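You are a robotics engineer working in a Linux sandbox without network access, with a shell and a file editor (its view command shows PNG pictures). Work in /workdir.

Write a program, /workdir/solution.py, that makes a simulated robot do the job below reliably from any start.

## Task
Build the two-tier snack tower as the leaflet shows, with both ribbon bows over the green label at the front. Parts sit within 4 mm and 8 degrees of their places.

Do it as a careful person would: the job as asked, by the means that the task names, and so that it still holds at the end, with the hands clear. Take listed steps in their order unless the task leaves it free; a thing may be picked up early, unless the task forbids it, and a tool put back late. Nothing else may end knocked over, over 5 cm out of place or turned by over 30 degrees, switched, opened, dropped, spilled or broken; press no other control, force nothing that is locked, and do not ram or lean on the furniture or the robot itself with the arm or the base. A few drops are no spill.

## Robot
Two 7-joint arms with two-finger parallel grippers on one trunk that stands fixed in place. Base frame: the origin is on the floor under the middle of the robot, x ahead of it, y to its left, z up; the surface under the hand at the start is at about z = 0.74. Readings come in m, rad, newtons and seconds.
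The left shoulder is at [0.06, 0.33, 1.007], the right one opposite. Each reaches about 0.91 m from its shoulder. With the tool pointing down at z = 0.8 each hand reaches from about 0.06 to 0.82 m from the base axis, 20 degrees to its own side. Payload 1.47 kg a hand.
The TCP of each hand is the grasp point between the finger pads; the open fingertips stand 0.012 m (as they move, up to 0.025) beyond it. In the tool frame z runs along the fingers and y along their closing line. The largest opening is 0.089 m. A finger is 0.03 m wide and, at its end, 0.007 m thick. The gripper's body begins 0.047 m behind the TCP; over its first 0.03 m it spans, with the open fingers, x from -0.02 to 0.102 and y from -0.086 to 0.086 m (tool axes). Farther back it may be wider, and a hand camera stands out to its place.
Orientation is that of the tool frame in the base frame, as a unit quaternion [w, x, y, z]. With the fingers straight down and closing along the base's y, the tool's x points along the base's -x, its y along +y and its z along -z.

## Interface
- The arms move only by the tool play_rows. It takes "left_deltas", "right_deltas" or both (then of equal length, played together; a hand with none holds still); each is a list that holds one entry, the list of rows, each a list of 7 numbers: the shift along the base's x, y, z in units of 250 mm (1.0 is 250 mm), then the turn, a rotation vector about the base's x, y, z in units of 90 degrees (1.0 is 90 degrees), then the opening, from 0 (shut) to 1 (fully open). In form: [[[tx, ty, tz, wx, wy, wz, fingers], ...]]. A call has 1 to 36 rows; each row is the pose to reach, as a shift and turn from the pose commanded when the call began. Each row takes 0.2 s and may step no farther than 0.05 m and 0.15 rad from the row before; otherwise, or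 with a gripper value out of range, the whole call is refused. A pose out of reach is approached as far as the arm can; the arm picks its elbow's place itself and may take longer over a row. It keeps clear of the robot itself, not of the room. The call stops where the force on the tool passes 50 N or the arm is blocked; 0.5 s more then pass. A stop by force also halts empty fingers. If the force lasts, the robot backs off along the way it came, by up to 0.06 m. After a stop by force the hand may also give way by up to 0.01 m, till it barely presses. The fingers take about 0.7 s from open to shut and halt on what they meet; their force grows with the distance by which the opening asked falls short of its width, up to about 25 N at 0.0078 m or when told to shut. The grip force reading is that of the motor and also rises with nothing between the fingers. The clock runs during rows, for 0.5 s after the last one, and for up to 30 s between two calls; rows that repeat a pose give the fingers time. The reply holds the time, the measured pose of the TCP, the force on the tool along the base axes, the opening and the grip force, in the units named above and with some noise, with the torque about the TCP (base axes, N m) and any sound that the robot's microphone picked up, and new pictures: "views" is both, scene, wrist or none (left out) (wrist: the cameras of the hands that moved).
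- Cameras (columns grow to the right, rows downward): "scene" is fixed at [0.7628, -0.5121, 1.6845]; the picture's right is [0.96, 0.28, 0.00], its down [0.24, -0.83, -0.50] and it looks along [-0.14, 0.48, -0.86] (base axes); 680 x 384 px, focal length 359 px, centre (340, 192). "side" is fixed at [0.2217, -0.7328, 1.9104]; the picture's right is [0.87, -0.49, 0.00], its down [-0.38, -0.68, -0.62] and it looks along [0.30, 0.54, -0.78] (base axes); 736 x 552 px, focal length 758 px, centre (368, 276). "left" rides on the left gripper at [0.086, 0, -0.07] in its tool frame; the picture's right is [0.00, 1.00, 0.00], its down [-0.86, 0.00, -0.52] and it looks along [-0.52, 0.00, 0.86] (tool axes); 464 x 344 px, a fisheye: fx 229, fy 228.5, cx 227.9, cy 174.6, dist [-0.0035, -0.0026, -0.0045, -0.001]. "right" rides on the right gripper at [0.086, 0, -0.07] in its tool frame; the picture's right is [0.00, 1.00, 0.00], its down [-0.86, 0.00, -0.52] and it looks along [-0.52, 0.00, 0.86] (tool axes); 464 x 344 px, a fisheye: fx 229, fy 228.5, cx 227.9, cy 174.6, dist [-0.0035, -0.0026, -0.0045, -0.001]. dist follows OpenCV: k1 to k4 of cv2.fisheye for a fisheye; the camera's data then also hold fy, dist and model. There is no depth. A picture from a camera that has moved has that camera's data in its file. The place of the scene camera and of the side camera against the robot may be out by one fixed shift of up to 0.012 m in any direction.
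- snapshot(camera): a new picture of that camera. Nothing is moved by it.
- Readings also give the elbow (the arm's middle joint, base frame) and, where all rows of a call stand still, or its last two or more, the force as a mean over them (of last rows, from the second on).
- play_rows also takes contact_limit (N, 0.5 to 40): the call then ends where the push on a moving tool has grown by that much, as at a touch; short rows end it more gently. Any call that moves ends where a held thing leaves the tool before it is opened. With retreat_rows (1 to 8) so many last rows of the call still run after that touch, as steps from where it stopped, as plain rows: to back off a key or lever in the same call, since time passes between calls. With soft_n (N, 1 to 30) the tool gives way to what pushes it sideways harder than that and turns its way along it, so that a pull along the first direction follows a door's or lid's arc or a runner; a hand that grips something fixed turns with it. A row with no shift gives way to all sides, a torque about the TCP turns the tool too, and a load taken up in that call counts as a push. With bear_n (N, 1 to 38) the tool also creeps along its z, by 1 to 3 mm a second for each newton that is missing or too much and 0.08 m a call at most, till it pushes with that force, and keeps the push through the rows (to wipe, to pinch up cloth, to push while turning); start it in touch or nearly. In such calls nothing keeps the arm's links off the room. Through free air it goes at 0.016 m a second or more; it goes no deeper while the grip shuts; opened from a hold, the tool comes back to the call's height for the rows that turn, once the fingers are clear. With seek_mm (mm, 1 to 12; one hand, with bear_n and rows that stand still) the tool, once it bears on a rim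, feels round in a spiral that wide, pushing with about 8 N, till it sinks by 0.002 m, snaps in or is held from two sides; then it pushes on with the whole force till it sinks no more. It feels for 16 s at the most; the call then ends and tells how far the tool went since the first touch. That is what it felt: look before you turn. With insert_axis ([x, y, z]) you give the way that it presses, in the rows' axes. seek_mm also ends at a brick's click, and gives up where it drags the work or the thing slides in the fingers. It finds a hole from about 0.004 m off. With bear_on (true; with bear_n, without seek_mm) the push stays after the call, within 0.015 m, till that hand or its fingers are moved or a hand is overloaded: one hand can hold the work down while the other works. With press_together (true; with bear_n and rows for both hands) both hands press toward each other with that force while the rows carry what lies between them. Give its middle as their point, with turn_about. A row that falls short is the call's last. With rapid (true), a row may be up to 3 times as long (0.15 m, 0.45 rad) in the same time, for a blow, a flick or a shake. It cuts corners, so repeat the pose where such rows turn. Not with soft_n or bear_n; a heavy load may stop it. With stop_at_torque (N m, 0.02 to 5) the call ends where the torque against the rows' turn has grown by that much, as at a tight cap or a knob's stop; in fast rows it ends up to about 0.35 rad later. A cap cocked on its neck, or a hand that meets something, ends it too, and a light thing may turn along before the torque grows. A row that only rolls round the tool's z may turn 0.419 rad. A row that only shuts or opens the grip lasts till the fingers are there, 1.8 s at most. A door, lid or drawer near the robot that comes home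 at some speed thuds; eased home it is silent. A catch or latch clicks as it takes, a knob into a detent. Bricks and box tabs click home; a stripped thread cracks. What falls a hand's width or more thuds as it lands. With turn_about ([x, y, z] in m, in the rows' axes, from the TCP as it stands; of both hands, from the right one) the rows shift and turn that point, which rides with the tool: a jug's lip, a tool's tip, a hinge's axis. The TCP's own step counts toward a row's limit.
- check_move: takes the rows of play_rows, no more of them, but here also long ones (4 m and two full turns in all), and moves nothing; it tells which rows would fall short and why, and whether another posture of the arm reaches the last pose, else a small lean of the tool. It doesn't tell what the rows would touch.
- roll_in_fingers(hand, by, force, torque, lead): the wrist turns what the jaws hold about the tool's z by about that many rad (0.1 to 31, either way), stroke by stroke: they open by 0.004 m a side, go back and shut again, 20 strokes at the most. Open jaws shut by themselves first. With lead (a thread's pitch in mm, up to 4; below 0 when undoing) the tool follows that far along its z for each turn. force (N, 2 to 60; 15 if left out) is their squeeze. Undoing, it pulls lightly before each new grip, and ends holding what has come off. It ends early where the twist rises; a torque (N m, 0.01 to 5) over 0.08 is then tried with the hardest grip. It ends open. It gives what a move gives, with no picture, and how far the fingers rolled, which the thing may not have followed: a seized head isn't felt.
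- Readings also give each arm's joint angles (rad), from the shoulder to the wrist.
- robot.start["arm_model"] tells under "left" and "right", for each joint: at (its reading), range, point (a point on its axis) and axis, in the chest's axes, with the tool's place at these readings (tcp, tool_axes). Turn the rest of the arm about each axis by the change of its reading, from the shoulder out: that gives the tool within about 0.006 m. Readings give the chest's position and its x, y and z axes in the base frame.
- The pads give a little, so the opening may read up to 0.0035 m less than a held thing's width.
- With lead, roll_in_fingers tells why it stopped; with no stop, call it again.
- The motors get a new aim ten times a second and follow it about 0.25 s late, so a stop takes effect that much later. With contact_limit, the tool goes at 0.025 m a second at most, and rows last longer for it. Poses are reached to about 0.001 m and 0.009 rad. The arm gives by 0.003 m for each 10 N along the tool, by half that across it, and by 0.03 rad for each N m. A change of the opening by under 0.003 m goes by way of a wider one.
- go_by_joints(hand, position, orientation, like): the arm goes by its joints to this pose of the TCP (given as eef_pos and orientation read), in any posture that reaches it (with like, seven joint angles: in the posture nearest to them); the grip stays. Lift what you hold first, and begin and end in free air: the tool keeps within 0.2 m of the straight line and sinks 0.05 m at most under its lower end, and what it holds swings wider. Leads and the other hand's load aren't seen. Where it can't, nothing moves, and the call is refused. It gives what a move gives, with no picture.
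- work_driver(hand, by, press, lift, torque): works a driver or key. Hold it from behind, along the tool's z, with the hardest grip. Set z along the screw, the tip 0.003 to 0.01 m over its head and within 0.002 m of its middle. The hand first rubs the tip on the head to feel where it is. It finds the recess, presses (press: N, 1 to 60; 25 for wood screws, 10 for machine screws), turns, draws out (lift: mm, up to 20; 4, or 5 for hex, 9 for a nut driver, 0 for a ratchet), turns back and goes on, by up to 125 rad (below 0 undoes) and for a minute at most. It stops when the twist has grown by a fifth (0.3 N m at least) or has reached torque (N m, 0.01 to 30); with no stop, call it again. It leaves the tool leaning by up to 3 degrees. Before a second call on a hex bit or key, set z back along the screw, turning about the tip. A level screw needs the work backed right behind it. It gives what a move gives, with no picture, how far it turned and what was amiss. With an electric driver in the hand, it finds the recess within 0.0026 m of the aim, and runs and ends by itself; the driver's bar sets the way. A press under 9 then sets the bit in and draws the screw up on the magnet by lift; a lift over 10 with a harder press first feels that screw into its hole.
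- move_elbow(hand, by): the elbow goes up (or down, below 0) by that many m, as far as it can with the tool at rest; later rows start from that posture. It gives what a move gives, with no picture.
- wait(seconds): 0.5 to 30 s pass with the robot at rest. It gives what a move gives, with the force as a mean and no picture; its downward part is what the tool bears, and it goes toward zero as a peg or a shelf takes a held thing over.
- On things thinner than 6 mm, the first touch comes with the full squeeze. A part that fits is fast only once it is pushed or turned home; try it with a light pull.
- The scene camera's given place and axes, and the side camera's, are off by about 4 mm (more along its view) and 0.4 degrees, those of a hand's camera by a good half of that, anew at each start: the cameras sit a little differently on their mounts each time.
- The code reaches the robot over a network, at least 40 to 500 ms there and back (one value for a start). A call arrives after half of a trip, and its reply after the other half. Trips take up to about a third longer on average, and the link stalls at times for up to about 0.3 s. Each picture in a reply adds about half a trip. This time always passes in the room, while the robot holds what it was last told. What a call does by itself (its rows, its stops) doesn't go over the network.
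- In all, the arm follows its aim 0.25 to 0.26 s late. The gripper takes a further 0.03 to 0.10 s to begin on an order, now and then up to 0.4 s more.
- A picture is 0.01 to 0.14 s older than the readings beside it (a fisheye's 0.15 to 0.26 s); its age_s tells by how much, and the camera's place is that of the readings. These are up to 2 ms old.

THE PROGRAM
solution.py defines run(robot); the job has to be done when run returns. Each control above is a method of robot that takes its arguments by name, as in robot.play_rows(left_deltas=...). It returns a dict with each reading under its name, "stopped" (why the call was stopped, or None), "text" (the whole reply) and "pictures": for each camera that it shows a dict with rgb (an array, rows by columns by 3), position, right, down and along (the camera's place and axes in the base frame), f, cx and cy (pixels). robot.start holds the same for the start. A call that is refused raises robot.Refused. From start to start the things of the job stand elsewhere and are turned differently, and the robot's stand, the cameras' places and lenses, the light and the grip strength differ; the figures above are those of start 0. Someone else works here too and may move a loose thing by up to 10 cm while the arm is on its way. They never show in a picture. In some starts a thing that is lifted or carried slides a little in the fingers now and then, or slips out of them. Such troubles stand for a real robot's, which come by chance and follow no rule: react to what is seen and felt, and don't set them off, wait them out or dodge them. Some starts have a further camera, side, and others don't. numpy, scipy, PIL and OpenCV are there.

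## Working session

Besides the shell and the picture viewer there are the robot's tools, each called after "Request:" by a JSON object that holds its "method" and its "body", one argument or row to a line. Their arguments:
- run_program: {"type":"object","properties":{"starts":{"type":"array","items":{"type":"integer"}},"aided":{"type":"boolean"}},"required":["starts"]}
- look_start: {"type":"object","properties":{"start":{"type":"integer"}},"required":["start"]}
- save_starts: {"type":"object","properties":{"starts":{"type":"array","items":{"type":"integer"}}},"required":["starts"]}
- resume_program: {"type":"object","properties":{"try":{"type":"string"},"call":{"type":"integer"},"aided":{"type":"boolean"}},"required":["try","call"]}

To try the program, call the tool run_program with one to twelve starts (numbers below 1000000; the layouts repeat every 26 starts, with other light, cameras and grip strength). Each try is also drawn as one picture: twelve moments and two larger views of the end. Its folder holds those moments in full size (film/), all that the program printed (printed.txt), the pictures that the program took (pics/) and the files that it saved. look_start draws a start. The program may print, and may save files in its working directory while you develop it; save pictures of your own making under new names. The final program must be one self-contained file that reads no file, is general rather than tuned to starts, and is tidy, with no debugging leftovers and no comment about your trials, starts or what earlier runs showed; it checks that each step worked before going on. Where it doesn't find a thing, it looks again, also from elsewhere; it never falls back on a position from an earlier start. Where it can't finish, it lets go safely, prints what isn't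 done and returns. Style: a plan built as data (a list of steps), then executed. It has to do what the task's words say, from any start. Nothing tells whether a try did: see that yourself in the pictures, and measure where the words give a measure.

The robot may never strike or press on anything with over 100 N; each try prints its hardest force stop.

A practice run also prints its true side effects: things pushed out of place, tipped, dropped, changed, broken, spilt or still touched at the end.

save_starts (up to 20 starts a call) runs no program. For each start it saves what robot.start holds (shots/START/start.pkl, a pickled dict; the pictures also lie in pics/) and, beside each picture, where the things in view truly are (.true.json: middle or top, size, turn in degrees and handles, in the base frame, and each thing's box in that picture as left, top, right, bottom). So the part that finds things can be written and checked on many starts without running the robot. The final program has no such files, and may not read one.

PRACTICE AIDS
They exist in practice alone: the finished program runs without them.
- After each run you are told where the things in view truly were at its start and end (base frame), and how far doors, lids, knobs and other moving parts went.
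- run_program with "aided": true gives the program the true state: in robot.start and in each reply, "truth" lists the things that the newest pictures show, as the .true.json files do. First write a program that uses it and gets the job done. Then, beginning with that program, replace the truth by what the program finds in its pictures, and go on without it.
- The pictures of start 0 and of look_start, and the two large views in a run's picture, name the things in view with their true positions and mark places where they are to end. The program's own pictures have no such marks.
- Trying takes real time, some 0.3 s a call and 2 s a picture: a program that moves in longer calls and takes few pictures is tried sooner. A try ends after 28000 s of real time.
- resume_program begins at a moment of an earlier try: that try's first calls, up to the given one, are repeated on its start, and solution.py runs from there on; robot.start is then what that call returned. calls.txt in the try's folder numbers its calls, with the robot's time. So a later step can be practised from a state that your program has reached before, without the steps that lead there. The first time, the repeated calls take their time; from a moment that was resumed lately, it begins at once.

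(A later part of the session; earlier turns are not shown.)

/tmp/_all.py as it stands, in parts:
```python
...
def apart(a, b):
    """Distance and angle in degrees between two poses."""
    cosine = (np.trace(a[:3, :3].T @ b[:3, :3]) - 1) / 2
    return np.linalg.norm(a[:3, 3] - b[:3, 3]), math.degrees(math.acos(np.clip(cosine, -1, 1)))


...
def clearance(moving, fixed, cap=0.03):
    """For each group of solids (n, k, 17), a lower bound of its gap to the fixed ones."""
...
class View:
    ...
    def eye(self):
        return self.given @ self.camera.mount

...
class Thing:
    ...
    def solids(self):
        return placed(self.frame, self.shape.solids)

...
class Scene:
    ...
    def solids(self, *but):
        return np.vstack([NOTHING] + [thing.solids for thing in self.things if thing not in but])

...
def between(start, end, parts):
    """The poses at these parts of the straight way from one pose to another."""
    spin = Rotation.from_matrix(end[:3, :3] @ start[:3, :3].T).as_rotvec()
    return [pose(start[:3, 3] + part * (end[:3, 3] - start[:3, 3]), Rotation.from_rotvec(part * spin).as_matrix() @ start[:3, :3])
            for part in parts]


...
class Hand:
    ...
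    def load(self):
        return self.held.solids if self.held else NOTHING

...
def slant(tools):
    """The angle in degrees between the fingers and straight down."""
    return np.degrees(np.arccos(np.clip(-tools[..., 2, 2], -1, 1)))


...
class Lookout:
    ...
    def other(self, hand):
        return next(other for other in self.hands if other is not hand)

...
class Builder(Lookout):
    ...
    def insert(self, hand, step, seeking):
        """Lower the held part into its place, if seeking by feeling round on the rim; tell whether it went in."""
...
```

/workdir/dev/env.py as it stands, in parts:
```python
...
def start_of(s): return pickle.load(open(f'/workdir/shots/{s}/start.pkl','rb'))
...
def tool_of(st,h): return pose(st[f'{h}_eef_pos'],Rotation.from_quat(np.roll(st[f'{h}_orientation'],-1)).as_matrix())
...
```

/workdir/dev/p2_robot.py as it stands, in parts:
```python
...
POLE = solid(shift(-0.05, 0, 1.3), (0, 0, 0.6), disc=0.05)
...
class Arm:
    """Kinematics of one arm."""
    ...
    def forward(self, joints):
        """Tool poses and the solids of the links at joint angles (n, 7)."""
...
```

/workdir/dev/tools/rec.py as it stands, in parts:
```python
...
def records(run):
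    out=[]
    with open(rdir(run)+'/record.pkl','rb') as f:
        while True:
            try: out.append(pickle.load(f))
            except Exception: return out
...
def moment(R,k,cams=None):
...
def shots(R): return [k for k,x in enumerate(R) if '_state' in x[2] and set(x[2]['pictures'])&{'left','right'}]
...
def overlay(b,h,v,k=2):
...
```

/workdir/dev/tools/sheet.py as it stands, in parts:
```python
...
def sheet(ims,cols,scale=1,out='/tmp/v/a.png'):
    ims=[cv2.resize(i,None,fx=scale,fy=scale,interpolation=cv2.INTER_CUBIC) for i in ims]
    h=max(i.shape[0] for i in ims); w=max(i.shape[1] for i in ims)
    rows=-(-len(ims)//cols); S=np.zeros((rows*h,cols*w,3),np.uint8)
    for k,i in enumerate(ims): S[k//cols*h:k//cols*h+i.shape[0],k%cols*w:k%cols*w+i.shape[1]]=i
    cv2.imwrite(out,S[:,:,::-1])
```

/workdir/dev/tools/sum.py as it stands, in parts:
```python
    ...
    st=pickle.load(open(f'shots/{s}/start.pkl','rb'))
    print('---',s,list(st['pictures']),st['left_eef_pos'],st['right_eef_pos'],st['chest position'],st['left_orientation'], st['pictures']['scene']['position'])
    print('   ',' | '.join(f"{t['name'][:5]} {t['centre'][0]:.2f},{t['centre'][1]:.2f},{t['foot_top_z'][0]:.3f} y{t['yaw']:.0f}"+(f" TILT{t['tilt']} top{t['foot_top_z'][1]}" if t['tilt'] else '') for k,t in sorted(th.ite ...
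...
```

```bash
cd /workdir/dev; cat > /tmp/t17.py <<'E'
import sys; sys.path.insert(0,'/workdir/dev/tools')
from rec import *
np.set_printoptions(precision=2)
out=pickle.load(open('/tmp/gbj.pkl','rb')); seen=set(); U=[]
for o in out:
    key=(tuple(o[4].round(1)),tuple(o[5].round(1)))
    if key not in seen: seen.add(key); U.append(o)
for held in (0,1):
    S=[o for o in U if o[3]==held]; print('held',held,len(S))
    for lo,hi in ((0,.1),(.1,.2),(.2,.3),(.3,.4),(.4,.6),(.6,9)):
        s=[o for o in S if lo<=abs(o[5][5])<hi]; print('  goal|q6|',lo,len(s),sum(o[8] is None for o in s),end=';')
    s=[o for o in S if o[4][5]*o[5][5]<0]; print('\n  cross',len(s),sum(o[8] is None for o in s))
print('held accepted with small/crossing q6')
for o in [o for o in U if o[3] and o[8] is not None and (abs(o[5][5])<.3 or o[4][5]*o[5][5]<0 or abs(o[4][5]-o[5][5])>.8)][:24]: print(o[0],o[1],o[2][0],o[4],o[5],round(slant(o[6])),round(slant(o[7])),'t',round(o[10],1),round(np.abs(o[8]-o[5]).max(),2))
print('held refused otherwise')
for o in [o for o in U if o[8] is None and not(abs(o[5][5])<.3 or o[4][5]*o[5][5]<0)][:14]: print(o[0],o[1],o[2][0],int(o[3]),o[4],o[5],round(slant(o[6])),round(slant(o[7])))
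E
python3 /tmp/t17.py
```

```text
held 0 743
  goal|q6| 0 10 0;  goal|q6| 0.1 20 0;  goal|q6| 0.2 29 0;  goal|q6| 0.3 45 0;  goal|q6| 0.4 175 0;  goal|q6| 0.6 464 2;
  cross 155 1
held 1 432
  goal|q6| 0 12 11;  goal|q6| 0.1 21 18;  goal|q6| 0.2 10 6;  goal|q6| 0.3 26 9;  goal|q6| 0.4 40 13;  goal|q6| 0.6 323 22;
  cross 76 61
held accepted with small/crossing q6
012_start0 417 r [ 0.71  0.14  0.05  2.15 -0.3   0.68  0.98] [-0.   -0.97  0.    2.6   0.    1.51  0.  ] 15 0 t 2.2 0.0
012_start0 426 r [ 0.   -0.97  0.    2.6  -0.    1.51  0.  ] [ 0.74  0.14  0.02  2.15 -0.29  0.69  0.98] 0 15 t 2.2 0.1
012_start0 431 r [ 0.63  0.14  0.13  2.15 -0.31  0.69  1.  ] [-0.   -0.97  0.    2.6   0.    1.51  0.  ] 15 0 t 2.0 0.0
012_start5 192 l [ 0.54  0.73 -0.53  1.65  1.09  0.13 -0.71] [ 0.67  0.67 -0.73  1.65  0.97  0.27 -0.56] 45 45 t 1.5 0.04
012_start5 193 l [ 0.64  0.66 -0.69  1.66  0.94  0.25 -0.55] [ 0.47 -0.18  0.01  1.96  0.    1.35  0.49] 45 0 t 2.6 0.03
014_start0 219 l [ 0.45 -0.04  0.07  1.82  0.    1.36  0.51] [ 1.    0.84 -0.    0.91 -0.04  2.18 -0.06] 0 45 t 1.8 0.03
014_start19 508 l [ 0.   -0.97 -0.    2.6   0.    1.51  0.01] [ 0.63 -0.39  0.07  2.64 -0.76  0.52  1.29] 0 35 t 2.3 0.01
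014_start19 527 l [ 0.47  0.39  0.02  1.77  0.03  0.46 -0.06] [ 0.   -0.97 -0.    2.6  -0.    1.51 -0.  ] 30 0 t 8.8 0.01
014_start19 538 l [ 0.   -0.98  0.    2.6   0.    1.51  0.  ] [ 0.56 -0.69 -0.14  2.57  1.19  0.47 -1.05] 0 67 t 2.2 0.01
014_start19 558 l [ 0.3   0.24  0.07  1.96  0.47  0.53 -0.87] [ 0.   -0.97 -0.    2.6  -0.    1.51 -0.  ] 30 0 t 5.4 0.0
014_start19 705 l [ 0.07  0.18 -0.2   2.06  0.26  0.4  -0.34] [ 0.   -0.97 -0.    2.6  -0.    1.51 -0.  ] 30 0 t 2.1 0.01
014_start5 134 l [ 0.54  0.73 -0.54  1.65  1.09  0.13 -0.7 ] [ 0.54  0.43 -0.54  1.65  1.09  0.13 -0.7 ] 45 60 t 1.4 0.02
014_start5 135 l [ 0.54  0.43 -0.53  1.65  1.06  0.13 -0.67] [-0.13  0.11  0.87  2.62 -0.5  -0.33  0.2 ] 60 45 t 3.9 0.11
014_start5 153 r [ 0.05  0.1   0.07  2.23  0.74  1.28 -2.37] [0.49 0.53 0.01 1.25 0.13 2.14 0.18] 45 45 t 4.3 0.03
014_start5 325 l [-0.   -0.63  0.    2.33  0.    1.44  0.  ] [-0.66 -0.4   0.3   2.66  0.88  0.41 -1.08] 0 35 t 2.2 0.02
014_start5 335 l [ 0.29  0.28  0.04  1.93  0.2   0.42 -0.36] [ 0.   -0.97 -0.    2.6  -0.    1.51 -0.  ] 30 0 t 6.1 0.0
014_start5 346 l [ 0.   -0.97  0.    2.6  -0.    1.51  0.  ] [-0.21 -0.74  0.11  2.61 -1.19  0.45  1.02] 0 67 t 2.3 0.02
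014_start5 366 l [ 0.09  0.18  0.09  2.01  0.56  0.62 -1.11] [ 0.   -0.97 -0.    2.6  -0.    1.51 -0.  ] 30 0 t 4.5 0.0
014_start9 66 r [ 1.34  0.25 -0.02  2.06 -0.89  1.13  2.19] [0.73 0.62 0.07 0.78 0.31 2.15 0.52] 45 30 t 3.8 0.07
014_start9 261 r [ 1.14 -1.12 -0.06  2.    2.06 -0.83 -1.2 ] [ 0.57 -1.05 -0.03  2.3   1.03  0.34 -0.6 ] 98 98 t 2.1 1.39
014_start9 262 r [ 1.67 -0.99 -0.17  1.92  1.95 -0.75 -1.99] [ 0.84 -0.98 -0.08  2.26  0.97  0.38 -0.99] 98 95 t 1.4 1.51
014_start9 263 r [ 2.01 -0.97 -0.25  1.83  1.98 -0.81 -2.5 ] [ 1.01 -0.97 -0.12  2.21  0.99  0.35 -1.25] 95 99 t 1.3 1.4
014_start9 264 r [ 2.37 -1.04 -0.21  1.81  1.74 -0.97 -2.65] [ 1.19 -1.   -0.11  2.2   0.87  0.27 -1.33] 99 102 t 1.0 1.48
014_start9 265 r [ 2.38 -0.98 -0.16  1.77  1.78 -0.91 -2.81] [ 1.19 -0.98 -0.08  2.19  0.89  0.3  -1.4 ] 102 100 t 1.0 1.52
held refused otherwise
012_start5 222 l 0 [ 1.4   0.56  0.04  1.87 -0.83  1.49 -0.59] [ 1.46  0.44 -0.02  1.86 -0.8   1.56 -0.68] 59 59
014_start0 217 l 1 [-0.08  0.89  0.01  1.    0.81  0.98  1.71] [ 1.    0.54 -0.    0.91 -0.04  2.18 -0.06] 45 28
014_start19 460 r 1 [ 1.25  0.33  0.02  1.8  -0.94  1.03  1.86] [0.79 0.76 0.01 1.1  0.07 2.06 0.11] 45 45
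014_start9 249 r 1 [ 1.53 -1.06  0.1   2.57  1.59 -1.16 -0.67] [ 1.53 -1.36  0.1   2.57  1.59 -1.16 -0.67] 95 102
014_start9 253 r 1 [ 1.75 -0.96  0.02  2.32  1.55 -1.33 -0.84] [ 1.75 -1.26  0.02  2.32  1.55 -1.33 -0.84] 95 99
```

```bash
cd /workdir/dev; cat > /tmp/t18.py <<'E'
import sys; sys.path.insert(0,'/workdir/dev/tools')
from rec import *
np.set_printoptions(precision=2)
out=pickle.load(open('/tmp/gbj.pkl','rb')); seen=set(); U=[]; st=start_of(0); A={h:Arm(st,h) for h in('left','right')}
ang=lambda a,b:np.degrees(np.arccos(np.clip((a*b).sum(-1),-1,1)))
rows=[]
for o in out:
    key=(tuple(o[4].round(1)),tuple(o[5].round(1)))
    if key in seen or not o[3]: continue
    seen.add(key)
    T=A[o[2]].forward(np.linspace(o[4],o[5],21))[0]; g=T[:,2,:3]
    S=np.array(between(T[0],T[-1],np.linspace(0,1,21)))
    rows.append((o[8] is None,ang(g[0],g[-1]),ang(g,g[0]).max(),ang(g,S[:,2,:3]).max(),apart(T[0],T[-1])[1],slant(T).max()-max(slant(T[0]),slant(T[-1])),np.abs(o[8]-o[5]).max() if o[8] is not None else 0,o[10] or 0,np.abs(o[5]-o[4]).max(),o))
X_=np.array([r[:9] for r in rows],float)
for j,name in ((1,'tip start-goal'),(2,'max tip'),(3,'dev from slerp'),(4,'turn')):
    print(name,[(lo,int(((X_[:,j]>=lo)&(X_[:,j]<hi)).sum()),int(X_[(X_[:,j]>=lo)&(X_[:,j]<hi),0].sum())) for lo,hi in zip((0,5,10,15,20,25,30,35,45,60,90),(5,10,15,20,25,30,35,45,60,90,999))])
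print('accepted with big tip')
for r in sorted([r for r in rows if not r[0]],key=lambda r:-r[1])[:12]: print(np.array(r[1:9]).round(1),r[9][0],r[9][1],r[9][4][5].round(2),r[9][5][5].round(2))
print('refused with small tip')
for r in sorted([r for r in rows if r[0]],key=lambda r:r[1])[:12]: print(np.array(r[1:9]).round(1),r[9][0],r[9][1],r[9][4],r[9][5])
E
python3 /tmp/t18.py; sed -n 1,126p p2_robot.py | grep -v "^$" | sed -n 20,125p
```

```text
tip start-goal [(0, 251, 8), (5, 34, 8), (10, 20, 3), (15, 30, 8), (20, 16, 9), (25, 10, 6), (30, 23, 13), (35, 34, 23), (45, 11, 1), (60, 9, 1), (90, 2, 0)]
max tip [(0, 229, 2), (5, 36, 5), (10, 19, 2), (15, 37, 13), (20, 26, 10), (25, 14, 10), (30, 23, 13), (35, 34, 23), (45, 11, 1), (60, 9, 1), (90, 2, 0)]
dev from slerp [(0, 325, 24), (5, 41, 12), (10, 23, 15), (15, 17, 11), (20, 23, 7), (25, 11, 11), (30, 0, 0), (35, 0, 0), (45, 0, 0), (60, 0, 0), (90, 0, 0)]
turn [(0, 105, 6), (5, 14, 3), (10, 18, 0), (15, 28, 5), (20, 12, 3), (25, 14, 3), (30, 30, 11), (35, 35, 19), (45, 62, 27), (60, 55, 1), (90, 67, 2)]
accepted with big tip
[ 90.1  90.1  17.8 138.3   0.    0.    4.4   2.6] 014_start19 175 1.67 1.63
[ 90.   90.   21.8 126.1   0.    0.    4.3   2.6] 014_start5 153 1.28 2.14
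[ 89.8  89.8  24.  100.9   0.    0.1   2.7   1.7] 015_start35 231 1.19 1.31
[78.1 78.1 20.7 87.   0.   0.   2.7  1.6] 015_start35 213 2.0 0.67
[74.  74.  20.  85.1  0.   0.1  3.8  1.7] 014_start9 66 1.13 2.15
[66.7 66.7  8.5 67.6  0.   0.   2.3  1.2] 014_start5 346 1.51 0.45
[66.6 66.6  7.4 73.2  0.   0.   2.2  1.2] 014_start19 538 1.51 0.47
[63.8 63.8  7.7 66.8  0.   0.   2.2  1.1] 014_start5 376 1.52 0.44
[63.7 63.7  7.7 66.7  0.   0.   2.1  1.2] 014_start5 317 1.51 0.44
[62.3 62.3  6.5 63.5  0.   0.   1.8  0.8] 015_start29 172 1.6 2.24
[53.4 53.4  6.6 53.4  0.   0.   1.6  0.7] 012_start5 213 1.4 1.71
[48.8 54.8 23.1 72.2  0.   0.1  4.7  2.5] 014_start5 381 0.44 0.8
refused with small tip
[ 0.  25.3 25.3  0.2 25.3  0.   0.   1.8] 014_start19 696 [ 0.76 -0.48 -0.02  2.55 -0.65  0.7   1.16] [-0.82 -0.24  0.45  2.36 -2.47 -0.5   2.27]
[ 0.1 25.  25.   0.1 24.5  0.   0.   1.8] 014_start19 511 [ 0.64 -0.39  0.05  2.64 -0.77  0.53  1.3 ] [-0.97 -0.32  0.56  2.22 -2.52 -0.7   2.37]
[ 0.1 19.6 19.6  0.1 19.4  0.   0.   1.7] 014_start19 510 [ 0.64 -0.39  0.05  2.64 -0.77  0.53  1.3 ] [-0.82 -0.24  0.45  2.36 -2.47 -0.5   2.27]
[ 0.1 25.4 25.4  0.1 25.4  0.   0.   1.8] 014_start19 513 [ 0.75 -0.48 -0.02  2.55 -0.65  0.71  1.16] [-0.82 -0.24  0.45  2.36 -2.47 -0.5   2.27]
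[ 0.2 19.8 19.7  0.2 19.5  0.   0.   1.7] 014_start19 571 [ 0.64 -0.39  0.05  2.64 -0.76  0.53  1.29] [-0.82 -0.24  0.45  2.36 -2.47 -0.5   2.27]
[ 0.2 25.2 25.1  0.2 24.6  0.   0.   1.8] 014_start19 572 [ 0.64 -0.39  0.05  2.64 -0.76  0.53  1.29] [-0.97 -0.32  0.56  2.22 -2.52 -0.7   2.37]
[ 1.   2.7  3.2 19.1  2.7  0.   0.   0.5] 015_start31 155 [-0.83 -0.13  1.15  1.59  1.98 -0.24 -2.14] [-0.62 -0.22  0.86  1.72  1.48  0.2  -1.6 ]
[ 2.6  3.3  2.9 33.   1.6  0.   0.   0.6] 015_start29 322 [ 0.31  0.   -0.16  2.38 -1.56 -0.39  0.71] [ 0.49 -0.18 -0.13  2.35 -1.02  0.22  0.72]
[ 5.5  7.7  9.7 33.   6.1  0.   0.   1.2] 014_start9 240 [ 1.06 -0.53  0.25  2.55  1.81 -0.78 -0.75] [ 0.53 -0.51  0.12  2.32  0.91  0.38 -0.38]
[ 5.8  7.2  9.8 31.6  6.2  0.   0.   1.1] 014_start9 239 [ 1.06 -0.53  0.25  2.55  1.81 -0.78 -0.75] [ 0.53 -0.75  0.12  2.57  0.91  0.37 -0.38]
[ 6.4  6.4  3.1 18.5  1.4  0.   0.   0.5] 015_start31 159 [-0.83 -0.13  1.15  1.59  1.98 -0.24 -2.14] [-0.62 -0.34  0.86  1.84  1.48  0.2  -1.6 ]
[ 7.7  7.7  3.8 23.8  2.9  0.   0.   0.5] 015_start31 162 [-0.83 -0.13  1.15  1.59  1.98 -0.24 -2.14] [-0.62 -0.39  0.86  1.8   1.48  0.29 -1.6 ]
def fingers(opening, shut=None):
    """The solids that the fingers sweep between two openings."""
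    shut = opening if shut is None else shut
    tip, back = fingertip(shut), fingertip(opening)
    bands = [(0.007, tip, back - 0.014), (0.013, tip - 0.014, back - 0.042),
             (0.028, tip - 0.042, back - 0.058), (0.045, tip - 0.058, back - 0.095)]
    return [block((-FINGER_HALF, FINGER_HALF), (side * shut / 2, side * (opening / 2 + thick)), (low, high))
            for side in (-1, 1) for thick, low, high in bands]
def about(axis, angles):
    """Rotation matrices about the y (1) or z (2) axis."""
    i, j = ((2, 0), (0, 1))[axis - 1]
    out = np.zeros(np.shape(angles) + (3, 3))
    out[..., axis, axis] = 1
    out[..., i, i] = out[..., j, j] = np.cos(angles)
    out[..., j, i], out[..., i, j] = np.sin(angles), -np.sin(angles)
    return out
class Arm:
    """Kinematics of one arm."""
    def __init__(self, start, side):
        model = start["arm_model"][side]
        self.shoulder = np.array(start["chest position"]) + model["point"][0]
        self.signs = np.where(np.arange(7) % 2, 1.0, np.sign(model["axis"][0][2]))
        self.low, self.high = np.array(model["range"]).T
    def forward(self, joints):
        """Tool poses and the solids of the links at joint angles (n, 7)."""
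        q = np.asarray(joints) * self.signs
        upper = about(2, q[:, 0]) @ about(1, q[:, 1]) @ about(2, q[:, 2])
        fore = upper @ about(1, q[:, 3])
        hand = fore @ about(2, q[:, 4]) @ about(1, q[:, 5])
        elbow = self.shoulder + upper @ UPPER_ARM
        wrist = elbow + fore @ FOREARM
        tools = np.tile(np.eye(4), (len(q), 1, 1))
        tools[:, :3, :3], tools[:, :3, 3] = hand @ about(2, q[:, 6] + np.pi), wrist + hand @ WRIST
        bend = elbow + fore @ (FOREARM * X)
        links = [rods(np.broadcast_to(self.shoulder, elbow.shape), elbow, 0.08),
                 rods(elbow, bend, 0.08), rods(bend, wrist - 0.03 * fore[..., 2], 0.055),
                 rods(wrist - 0.035 * hand[..., 1], wrist + 0.035 * hand[..., 1], 0.055),
                 rods(wrist, wrist + hand @ (WRIST * [1, 0, 0.12]), 0.048)]
        return tools, np.stack(links, 1)
    def postures(self, tools, last):
        """The postures, and their costs, that reach tool poses (n, 4, 4) at last-joint angles (n, k)."""
        hand = tools[:, None, :3, :3] @ about(2, -last - np.pi)
        line = tools[:, None, :3, 3] - hand @ WRIST - self.shoulder
        length = np.linalg.norm(line, axis=-1)
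        a, b = np.linalg.norm(UPPER_ARM), np.linalg.norm(FOREARM)
        fold = np.arccos(np.clip((length ** 2 - a * a - b * b) / (2 * a * b), -1, 1))
        elbow = fold + math.atan2(UPPER_ARM[0], UPPER_ARM[2]) - math.atan2(FOREARM[0], FOREARM[2])
        seen = unit(about(1, -elbow) @ UPPER_ARM + FOREARM)
        line, pivot = unit(line), hand[..., 1]
        slant = (line * pivot).sum(-1)
        first = unit(pivot - slant[..., None] * line)
        cosine = -seen[..., 2] * slant / (seen[..., 0] * np.sqrt(1 - slant ** 2) + 1e-12)
        found, costs = [], []
        for sign in (1, -1):
            sine = sign * np.sqrt(np.clip(1 - cosine ** 2, 0, 1))
            across = np.clip(cosine, -1, 1)[..., None] * first + sine[..., None] * np.cross(line, first)
            z = seen[..., 2:] * line + seen[..., :1] * across
            x = seen[..., :1] * line - seen[..., 2:] * across
            fore = np.stack([x, np.cross(z, x), z], -1)
            upper, rest = fore @ about(1, -elbow), fore.swapaxes(-1, -2) @ hand
            lean = np.where(upper[..., 2, 0] > 0, -1.0, 1.0)
            q = np.stack([np.arctan2(lean * upper[..., 1, 2], lean * upper[..., 0, 2]),
                          lean * np.arccos(np.clip(upper[..., 2, 2], -1, 1)),
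                          np.arctan2(lean * upper[..., 2, 1], -lean * upper[..., 2, 0]), elbow,
                          np.arctan2(-rest[..., 0, 1], rest[..., 1, 1]),
                          np.arctan2(-rest[..., 2, 0], rest[..., 2, 2]),
                          last], -1) * self.signs
            level = unit(np.cross(Z, line))
            swivel = np.arccos(np.clip((fore[..., 1] * level).sum(-1), -1, 1))
            valid = ((np.abs(cosine) <= 1) & (length < a + b - 0.002) & (length > 0.2) & (swivel < 1.0)
                     & (q > self.low + 0.1).all(-1) & (q < self.high - 0.1).all(-1))
            cost = (4 * swivel ** 2 + 0.3 * q[..., 2] ** 2 + 0.15 * q[..., 4] ** 2
                    + 2 * np.clip(1 - np.abs(q[..., 5]) / 0.4, 0, 1)
                    + 3 * np.clip(1 - (a + b - length) / 0.02, 0, 1) + 4 * np.clip((0.28 - length) / 0.08, 0, 1)
                    + 3 * np.clip(np.abs(q[..., 6]) - 2.5, 0, 1))
            found.append(q)
            costs.append(np.where(valid, cost, np.inf))
        return np.concatenate(found, 1), np.concatenate(costs, 1)
    def solve(self, tools, near=None):
        """The easiest posture for each tool pose, close to `near` if given; inf cost if there is none."""
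        tools = np.asarray(tools).reshape(-1, 4, 4)
        rows, middle = np.arange(len(tools)), np.zeros((len(tools), 1))
        for samples in (np.linspace(-2.9, 2.9, 81), np.linspace(-0.07, 0.07, 29)):
            q, cost = self.postures(tools, middle + samples)
            score = cost
            if near is not None:
                change = np.abs(q - np.reshape(near, (-1, 1, 7)))[..., 3:]
                cost = np.where(change.max(-1) < 1.3, cost, np.inf)
                score = cost + 3 * (change ** 2).sum(-1)
            best = score.argmin(1)
            middle = q[rows, best, 6:] * self.signs[6]
        return q[rows, best], cost[rows, best]
```

```bash
cd /workdir/dev; cat > /tmp/t19.py <<'E'
import sys; sys.path.insert(0,'/workdir/dev/tools')
from rec import *
np.set_printoptions(precision=2)
out=pickle.load(open('/tmp/gbj.pkl','rb')); seen=set(); st=start_of(0); A={h:Arm(st,h) for h in('left','right')}
def sv(arm,Q):
    T=arm.forward(Q)[0]; J=[]
    for j in range(7):
        U=arm.forward(Q+1e-4*np.eye(7)[j])[0]
        J.append(np.c_[(U-T)[:,:3,3],.3*Rotation.from_matrix(U[:,:3,:3]@T[:,:3,:3].swapaxes(1,2)).as_rotvec()]/1e-4)
    return np.linalg.svd(np.stack(J,-1),compute_uv=False)[:,-1]
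rows=[]
for o in out:
    key=(tuple(o[4].round(1)),tuple(o[5].round(1)))
    if key in seen: continue
    seen.add(key)
    if o[8] is not None and np.abs(o[8]-o[5]).max()>.5:
        print('other posture',o[0],o[1],o[3]); continue
    s=sv(A[o[2]],np.linspace(o[4],o[5],31)); rows.append((o[3],o[8] is None,s.min(),s[0],s[-1],o[10] or 0,o))
X_=np.array([r[:6] for r in rows],float)
for held in(0,1):
    Y_=X_[X_[:,0]==held]; B=(0,.005,.01,.015,.02,.03,.04,.05,.06,.08,1)
    print(held,[(lo,int(((Y_[:,2]>=lo)&(Y_[:,2]<hi)).sum()),int(Y_[(Y_[:,2]>=lo)&(Y_[:,2]<hi),1].sum())) for lo,hi in zip(B,B[1:])])
np.set_printoptions(precision=3)
for r in sorted([r for r in rows if r[0] and not r[1]],key=lambda r:r[2])[:6]: print('ok',np.array(r[2:6]),r[6][0],r[6][1],r[6][4].round(2),r[6][5].round(2))
for r in sorted([r for r in rows if r[0] and r[1]],key=lambda r:-r[2])[:10]: print('ref',np.array(r[2:5]),r[6][0],r[6][1],r[6][4].round(2),r[6][5].round(2))
E
python3 /tmp/t19.py | cut -c1-170
```

```text
other posture 014_start0 492 True
other posture 014_start19 264 True
other posture 014_start9 259 True
other posture 014_start9 261 True
other posture 014_start9 262 True
other posture 014_start9 263 True
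other posture 014_start9 264 True
other posture 014_start9 265 True
other posture 014_start9 266 True
other posture 014_start9 267 True
other posture 014_start9 268 True
other posture 014_start9 272 True
other posture 014_start9 274 True
other posture 014_start9 277 True
0 [(0, 69, 1), (0.005, 39, 0), (0.01, 30, 0), (0.015, 15, 0), (0.02, 7, 0), (0.03, 11, 0), (0.04, 34, 0), (0.05, 45, 0), (0.06, 179, 0), (0.08, 314, 1)]
1 [(0, 28, 25), (0.005, 17, 13), (0.01, 14, 14), (0.015, 9, 9), (0.02, 13, 6), (0.03, 10, 1), (0.04, 30, 7), (0.05, 27, 1), (0.06, 73, 1), (0.08, 197, 2)]
ok [0.002 0.007 0.046 1.3  ] 015_start35 199 [ 0.92 -0.03  0.27  2.44  1.4  -0.25 -0.39] [ 0.69 -0.27  0.2   2.48  1.05  0.19 -0.29]
ok [0.002 0.022 0.033 1.7  ] 015_start29 323 [ 0.31  0.   -0.16  2.38 -1.56 -0.39  0.71] [ 0.23 -0.24 -0.12  2.44 -1.17  0.09  0.53]
ok [0.003 0.048 0.009 1.9  ] 015_start29 300 [-0.7  -0.32  1.07  2.27  2.05 -0.52  0.91] [-0.34 -0.3   0.8   2.28  1.54 -0.12  1.26]
ok [0.007 0.007 0.059 1.4  ] 015_start29 301 [-0.3  -0.28  0.78  2.27  1.55 -0.14  1.24] [ 0.02 -0.27  0.54  2.28  1.02  0.28  1.61]
ok [0.007 0.041 0.01  1.4  ] 015_start29 290 [-1.32  0.25  1.53  2.22  2.83 -0.94  0.35] [-1.32 -0.05  1.53  2.22  2.83 -0.94  0.35]
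ok [0.007 0.068 0.007 1.9  ] 015_start35 197 [ 1.    0.08  0.31  2.55  1.81 -0.79 -0.74] [ 0.96 -0.04  0.23  2.45  1.35 -0.25 -0.35]
ref [0.116 0.116 0.116] 014_start9 253 [ 1.75 -0.96  0.02  2.32  1.55 -1.33 -0.84] [ 1.75 -1.26  0.02  2.32  1.55 -1.33 -0.84]
ref [0.101 0.101 0.102] 014_start9 249 [ 1.53 -1.06  0.1   2.57  1.59 -1.16 -0.67] [ 1.53 -1.36  0.1   2.57  1.59 -1.16 -0.67]
ref [0.072 0.116 0.072] 014_start19 460 [ 1.25  0.33  0.02  1.8  -0.94  1.03  1.86] [0.79 0.76 0.01 1.1  0.07 2.06 0.11]
ref [0.052 0.063 0.054] 014_start0 217 [-0.08  0.89  0.01  1.    0.82  0.98  1.71] [ 1.    0.54 -0.    0.91 -0.04  2.18 -0.06]
ref [0.047 0.116 0.085] 014_start9 254 [ 1.75 -0.96  0.02  2.32  1.55 -1.33 -0.84] [ 0.88 -1.12  0.01  2.46  0.78  0.09 -0.42]
ref [0.046 0.116 0.08 ] 014_start9 252 [ 1.75 -0.96  0.02  2.32  1.55 -1.33 -0.84] [ 0.88 -0.97  0.01  2.46  0.78  0.09 -0.42]
ref [0.046 0.112 0.078] 014_start9 257 [ 1.83 -0.85 -0.    2.04  1.55 -1.39 -1.01] [ 0.92 -0.91 -0.    2.32  0.77  0.06 -0.51]
ref [0.044 0.116 0.085] 014_start9 255 [ 1.75 -0.96  0.02  2.32  1.55 -1.33 -0.84] [ 0.88 -0.94  0.01  2.36  0.78  0.16 -0.42]
ref [0.042 0.116 0.071] 014_start9 251 [ 1.75 -0.96  0.02  2.32  1.55 -1.33 -0.84] [ 0.88 -0.72  0.01  2.21  0.78  0.1  -0.42]
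ref [0.041 0.112 0.067] 014_start9 258 [ 1.83 -0.85 -0.    2.04  1.55 -1.39 -1.01] [ 0.92 -0.67 -0.    2.07  0.77  0.07 -0.51]
```

```bash
cd /workdir/dev; grep -A14 "^\[235\] fetch" ../runs/015_start29/printed.txt | cut -c1-170; cat > /tmp/t20.py <<'E'
import sys; sys.path.insert(0,'/workdir/dev/tools')
from rec import *
R=records('015_start29'); S=[k for k in shots(R) if 235<k<275]; print(S)
for k in range(256,268): print(k,R[k][0],np.round(R[k][2]['right_eef_pos'],3),R[k][2]['clock'])
ims=[]
for k in (S[0],max(x for x in S if x<=256),min(x for x in S if x>256),min(x for x in S if x>266)):
    b,h,v=moment(R,k); im=overlay(b,h,v,1.2); cv2.putText(im,str(k),(5,20),0,.7,(255,255,255),2); ims.append(im)
sheet(ims,2)
E
python3 /tmp/t20.py
```

```text
[235] fetch right brown pack [0.386  0.2353 0.759 ] slant 45 0.022 0.007 1.6
[239] track brown pack [-2.83 -3.35  0.  ] 1.43 0.652 23
[240] short right [-0.01 -0.02  0.08] None [ 0.1  0.1 -0.5]
[241] short right [-0.03 -0.02  0.1 ] None [0.2 0.5 0.1]
[242] short right [-0.01 -0.02  0.08] None [0.3 0.2 0.4]
Trouble, put a brown pack at the back left of the base: the fingers met something at the brown pack.
[256] gone brown pack [0.3832 0.2308 0.759 ] 2921 1205 0.447 219
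[256] follow base [-0.13  1.64  0.  ] 0.448 0.927 261
[256] search brown pack [0.3836 0.2398 0.7552] 3736 0.94 0.86
[256] flip brown pack [0.3836 0.2398 0.7552] -6.34
[256] STEP put a brown pack at the back left of the base 472
[256] fetch right brown pack [0.3836 0.2398 0.7552] slant 1.18 0.022 0.007 0.828
[262] track brown pack [-1.43  0.49  0.  ] 0.239 0.826 69
[265] gripped -0.022 [0.35 0.55 0.05] 0.198 [-0.6  0.6 -0.4]
Trouble, put a brown pack at the back left of the base: the fingers missed the brown pack.
[239, 249, 251, 256, 262, 273]
256 play_rows [ 0.27  -0.33   1.027] 471.6
257 go_by_joints [ 0.27  -0.33   1.027] 475.7
258 go_by_joints [ 0.27  -0.33   1.027] 477.9
259 go_by_joints [ 0.453 -0.108  1.067] 479.7
260 go_by_joints [0.411 0.238 0.898] 481.5
261 play_rows [0.412 0.238 0.898] 482.3
262 play_rows [0.412 0.238 0.898] 483.1
263 play_rows [0.41  0.237 0.805] 485.3
264 play_rows [0.41  0.24  0.769] 487.5
265 play_rows [0.41  0.24  0.769] 488.7
266 play_rows [0.41  0.24  0.769] 489.9
267 play_rows [0.41  0.239 0.804] 491.2
```

View /tmp/v/a.png

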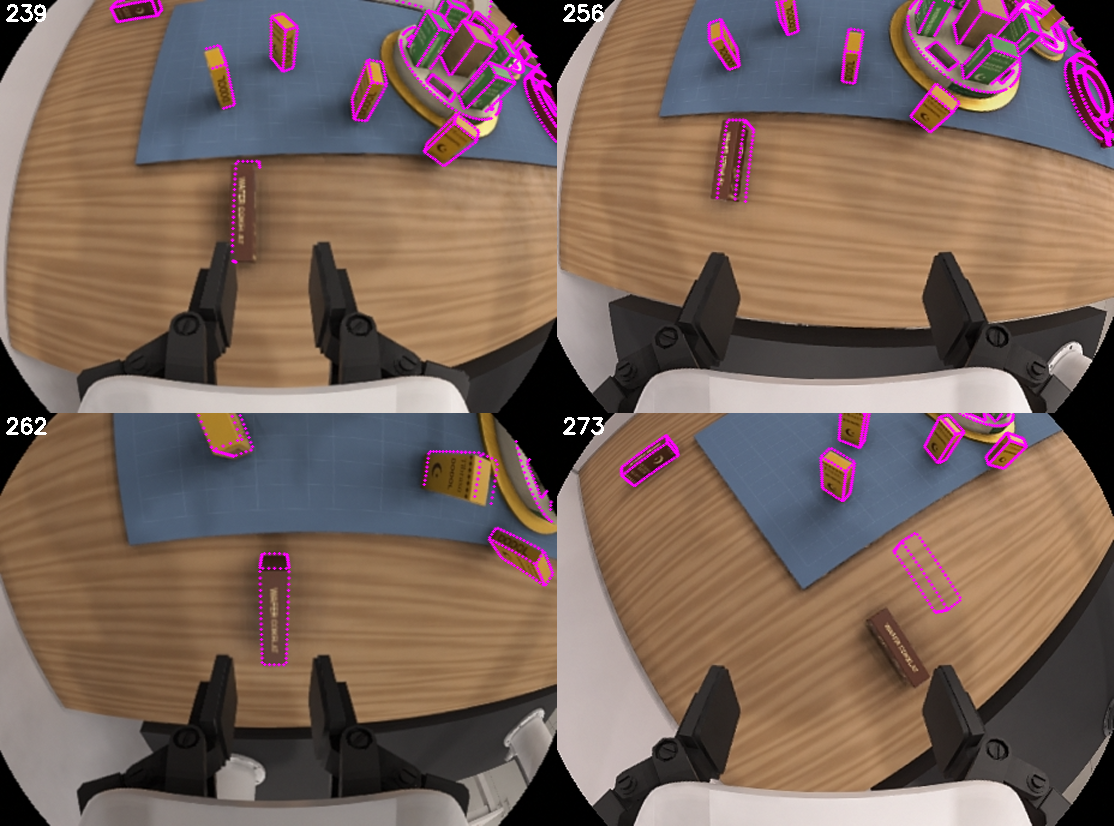

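```bash
cd /workdir/dev; cat > /tmp/t21.py <<'E'
import sys; sys.path.insert(0,'/workdir/dev/tools')
from rec import *
np.set_printoptions(precision=2)
R=records('015_start29')
for k in (239,240): print(R[k][2]['text'][:420].split('clock')[0], np.array(R[k][2]['right_joint angles']), np.array(R[k][2]['right_elbow']),np.array(R[k][2]['right_eef_pos']),tool_of(R[k][2],'right')[:3,2])
b,h,v=moment(R,239); print(clearance(h.solids()[0][:,None],POLE), clearance(h.solids()[0][:,None],b.other(h).parked))
q=np.array(R[240][2]['right_joint angles']); print(clearance(h.solids(q[None])[0][:,None],POLE), clearance(h.solids(q[None])[0][:,None],b.other(h).parked))
E
python3 /tmp/t21.py; sed -n 1,22p p2_robot.py; grep -h " short .* None" ../runs/01[45]*/printed.txt | wc -l; grep " short .* None" ../runs/01[45]*/printed.txt | head -12 | cut -c1-120
```

```text
 [ 1.39  0.45 -0.02  1.79 -0.95  1.02  1.99] [ 0.09 -0.16  1.25] [0.31 0.21 0.9 ] [ 0.71 -0.03 -0.7 ]
 [ 1.39  0.48 -0.03  1.81 -0.99  0.96  2.03] [ 0.09 -0.15  1.24] [0.31 0.22 0.87] [ 0.71 -0.02 -0.7 ]
# ---------------------------------------------------------------- the robot's shape

FULL_OPENING = 0.089
FINGER_HALF = 0.016
UPPER_ARM = np.array([0.0525, 0.0, 0.293])
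FOREARM = np.array([-0.0775, 0.0, 0.3425])
WRIST = np.array([-0.076, 0.0, 0.2468])
POINTING_DOWN = turn(X, 180)
LENS = pose((0.0862, 0, -0.0708), np.array([[0, 1, 0], [-0.8556, 0, -0.5176], [-0.5176, 0, 0.8556]]).T)
POLE = solid(shift(-0.05, 0, 1.3), (0, 0, 0.6), disc=0.05)
HOUSING = [
    block((-0.031, 0.031), (-0.053, 0.053), (-0.090, -0.045)),
    block((-0.039, 0.039), (-0.053, 0.053), (-0.185, -0.090)),
    block((-0.060, -0.030), (-0.018, 0.018), (-0.120, -0.077)),
    block((0.070, 0.112), (-0.014, 0.014), (-0.100, -0.063)),
    block((0.035, 0.080), (-0.008, 0.008), (-0.125, -0.085)),
]


def fingertip(opening):
    """How far the fingertips stand beyond the TCP."""
    return float(np.interp(opening, [0, 0.03, 0.053, 0.07, FULL_OPENING], [0.024, 0.0245, 0.022, 0.018, 0.012]))
3
../runs/015_start29/printed.txt:[240] short right [-0.01 -0.02  0.08] None [ 0.1  0.1 -0.5]
../runs/015_start29/printed.txt:[241] short right [-0.03 -0.02  0.1 ] None [0.2 0.5 0.1]
../runs/015_start29/printed.txt:[242] short right [-0.01 -0.02  0.08] None [0.3 0.2 0.4]Traceback (most recent call last):
  File "/tmp/t21.py", line 6, in <module>
    b,h,v=moment(R,239); print(clearance(h.solids()[0][:,None],POLE), clearance(h.solids()[0][:,None],b.other(h).parked))
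                               ~~~~~~~~~^^^^^^^^^^^^^^^^^^^^^^^^^^^^
  File "/tmp/_all.py", line 150, in clearance
    reach = extent(flat, np.eye(3)[None])[:, None] + extent(fixed, np.eye(3)[None]) + cap
                                                     ~~~~~~^^^^^^^^^^^^^^^^^^^^^^^^
  File "/tmp/_all.py", line 139, in extent
    local = directions @ solids[:, 3:12].reshape(-1, 3, 3)
                         ~~~~~~^^^^^^^^^
IndexError: too many indices for array: array is 1-dimensional, but 2 were indexed
```

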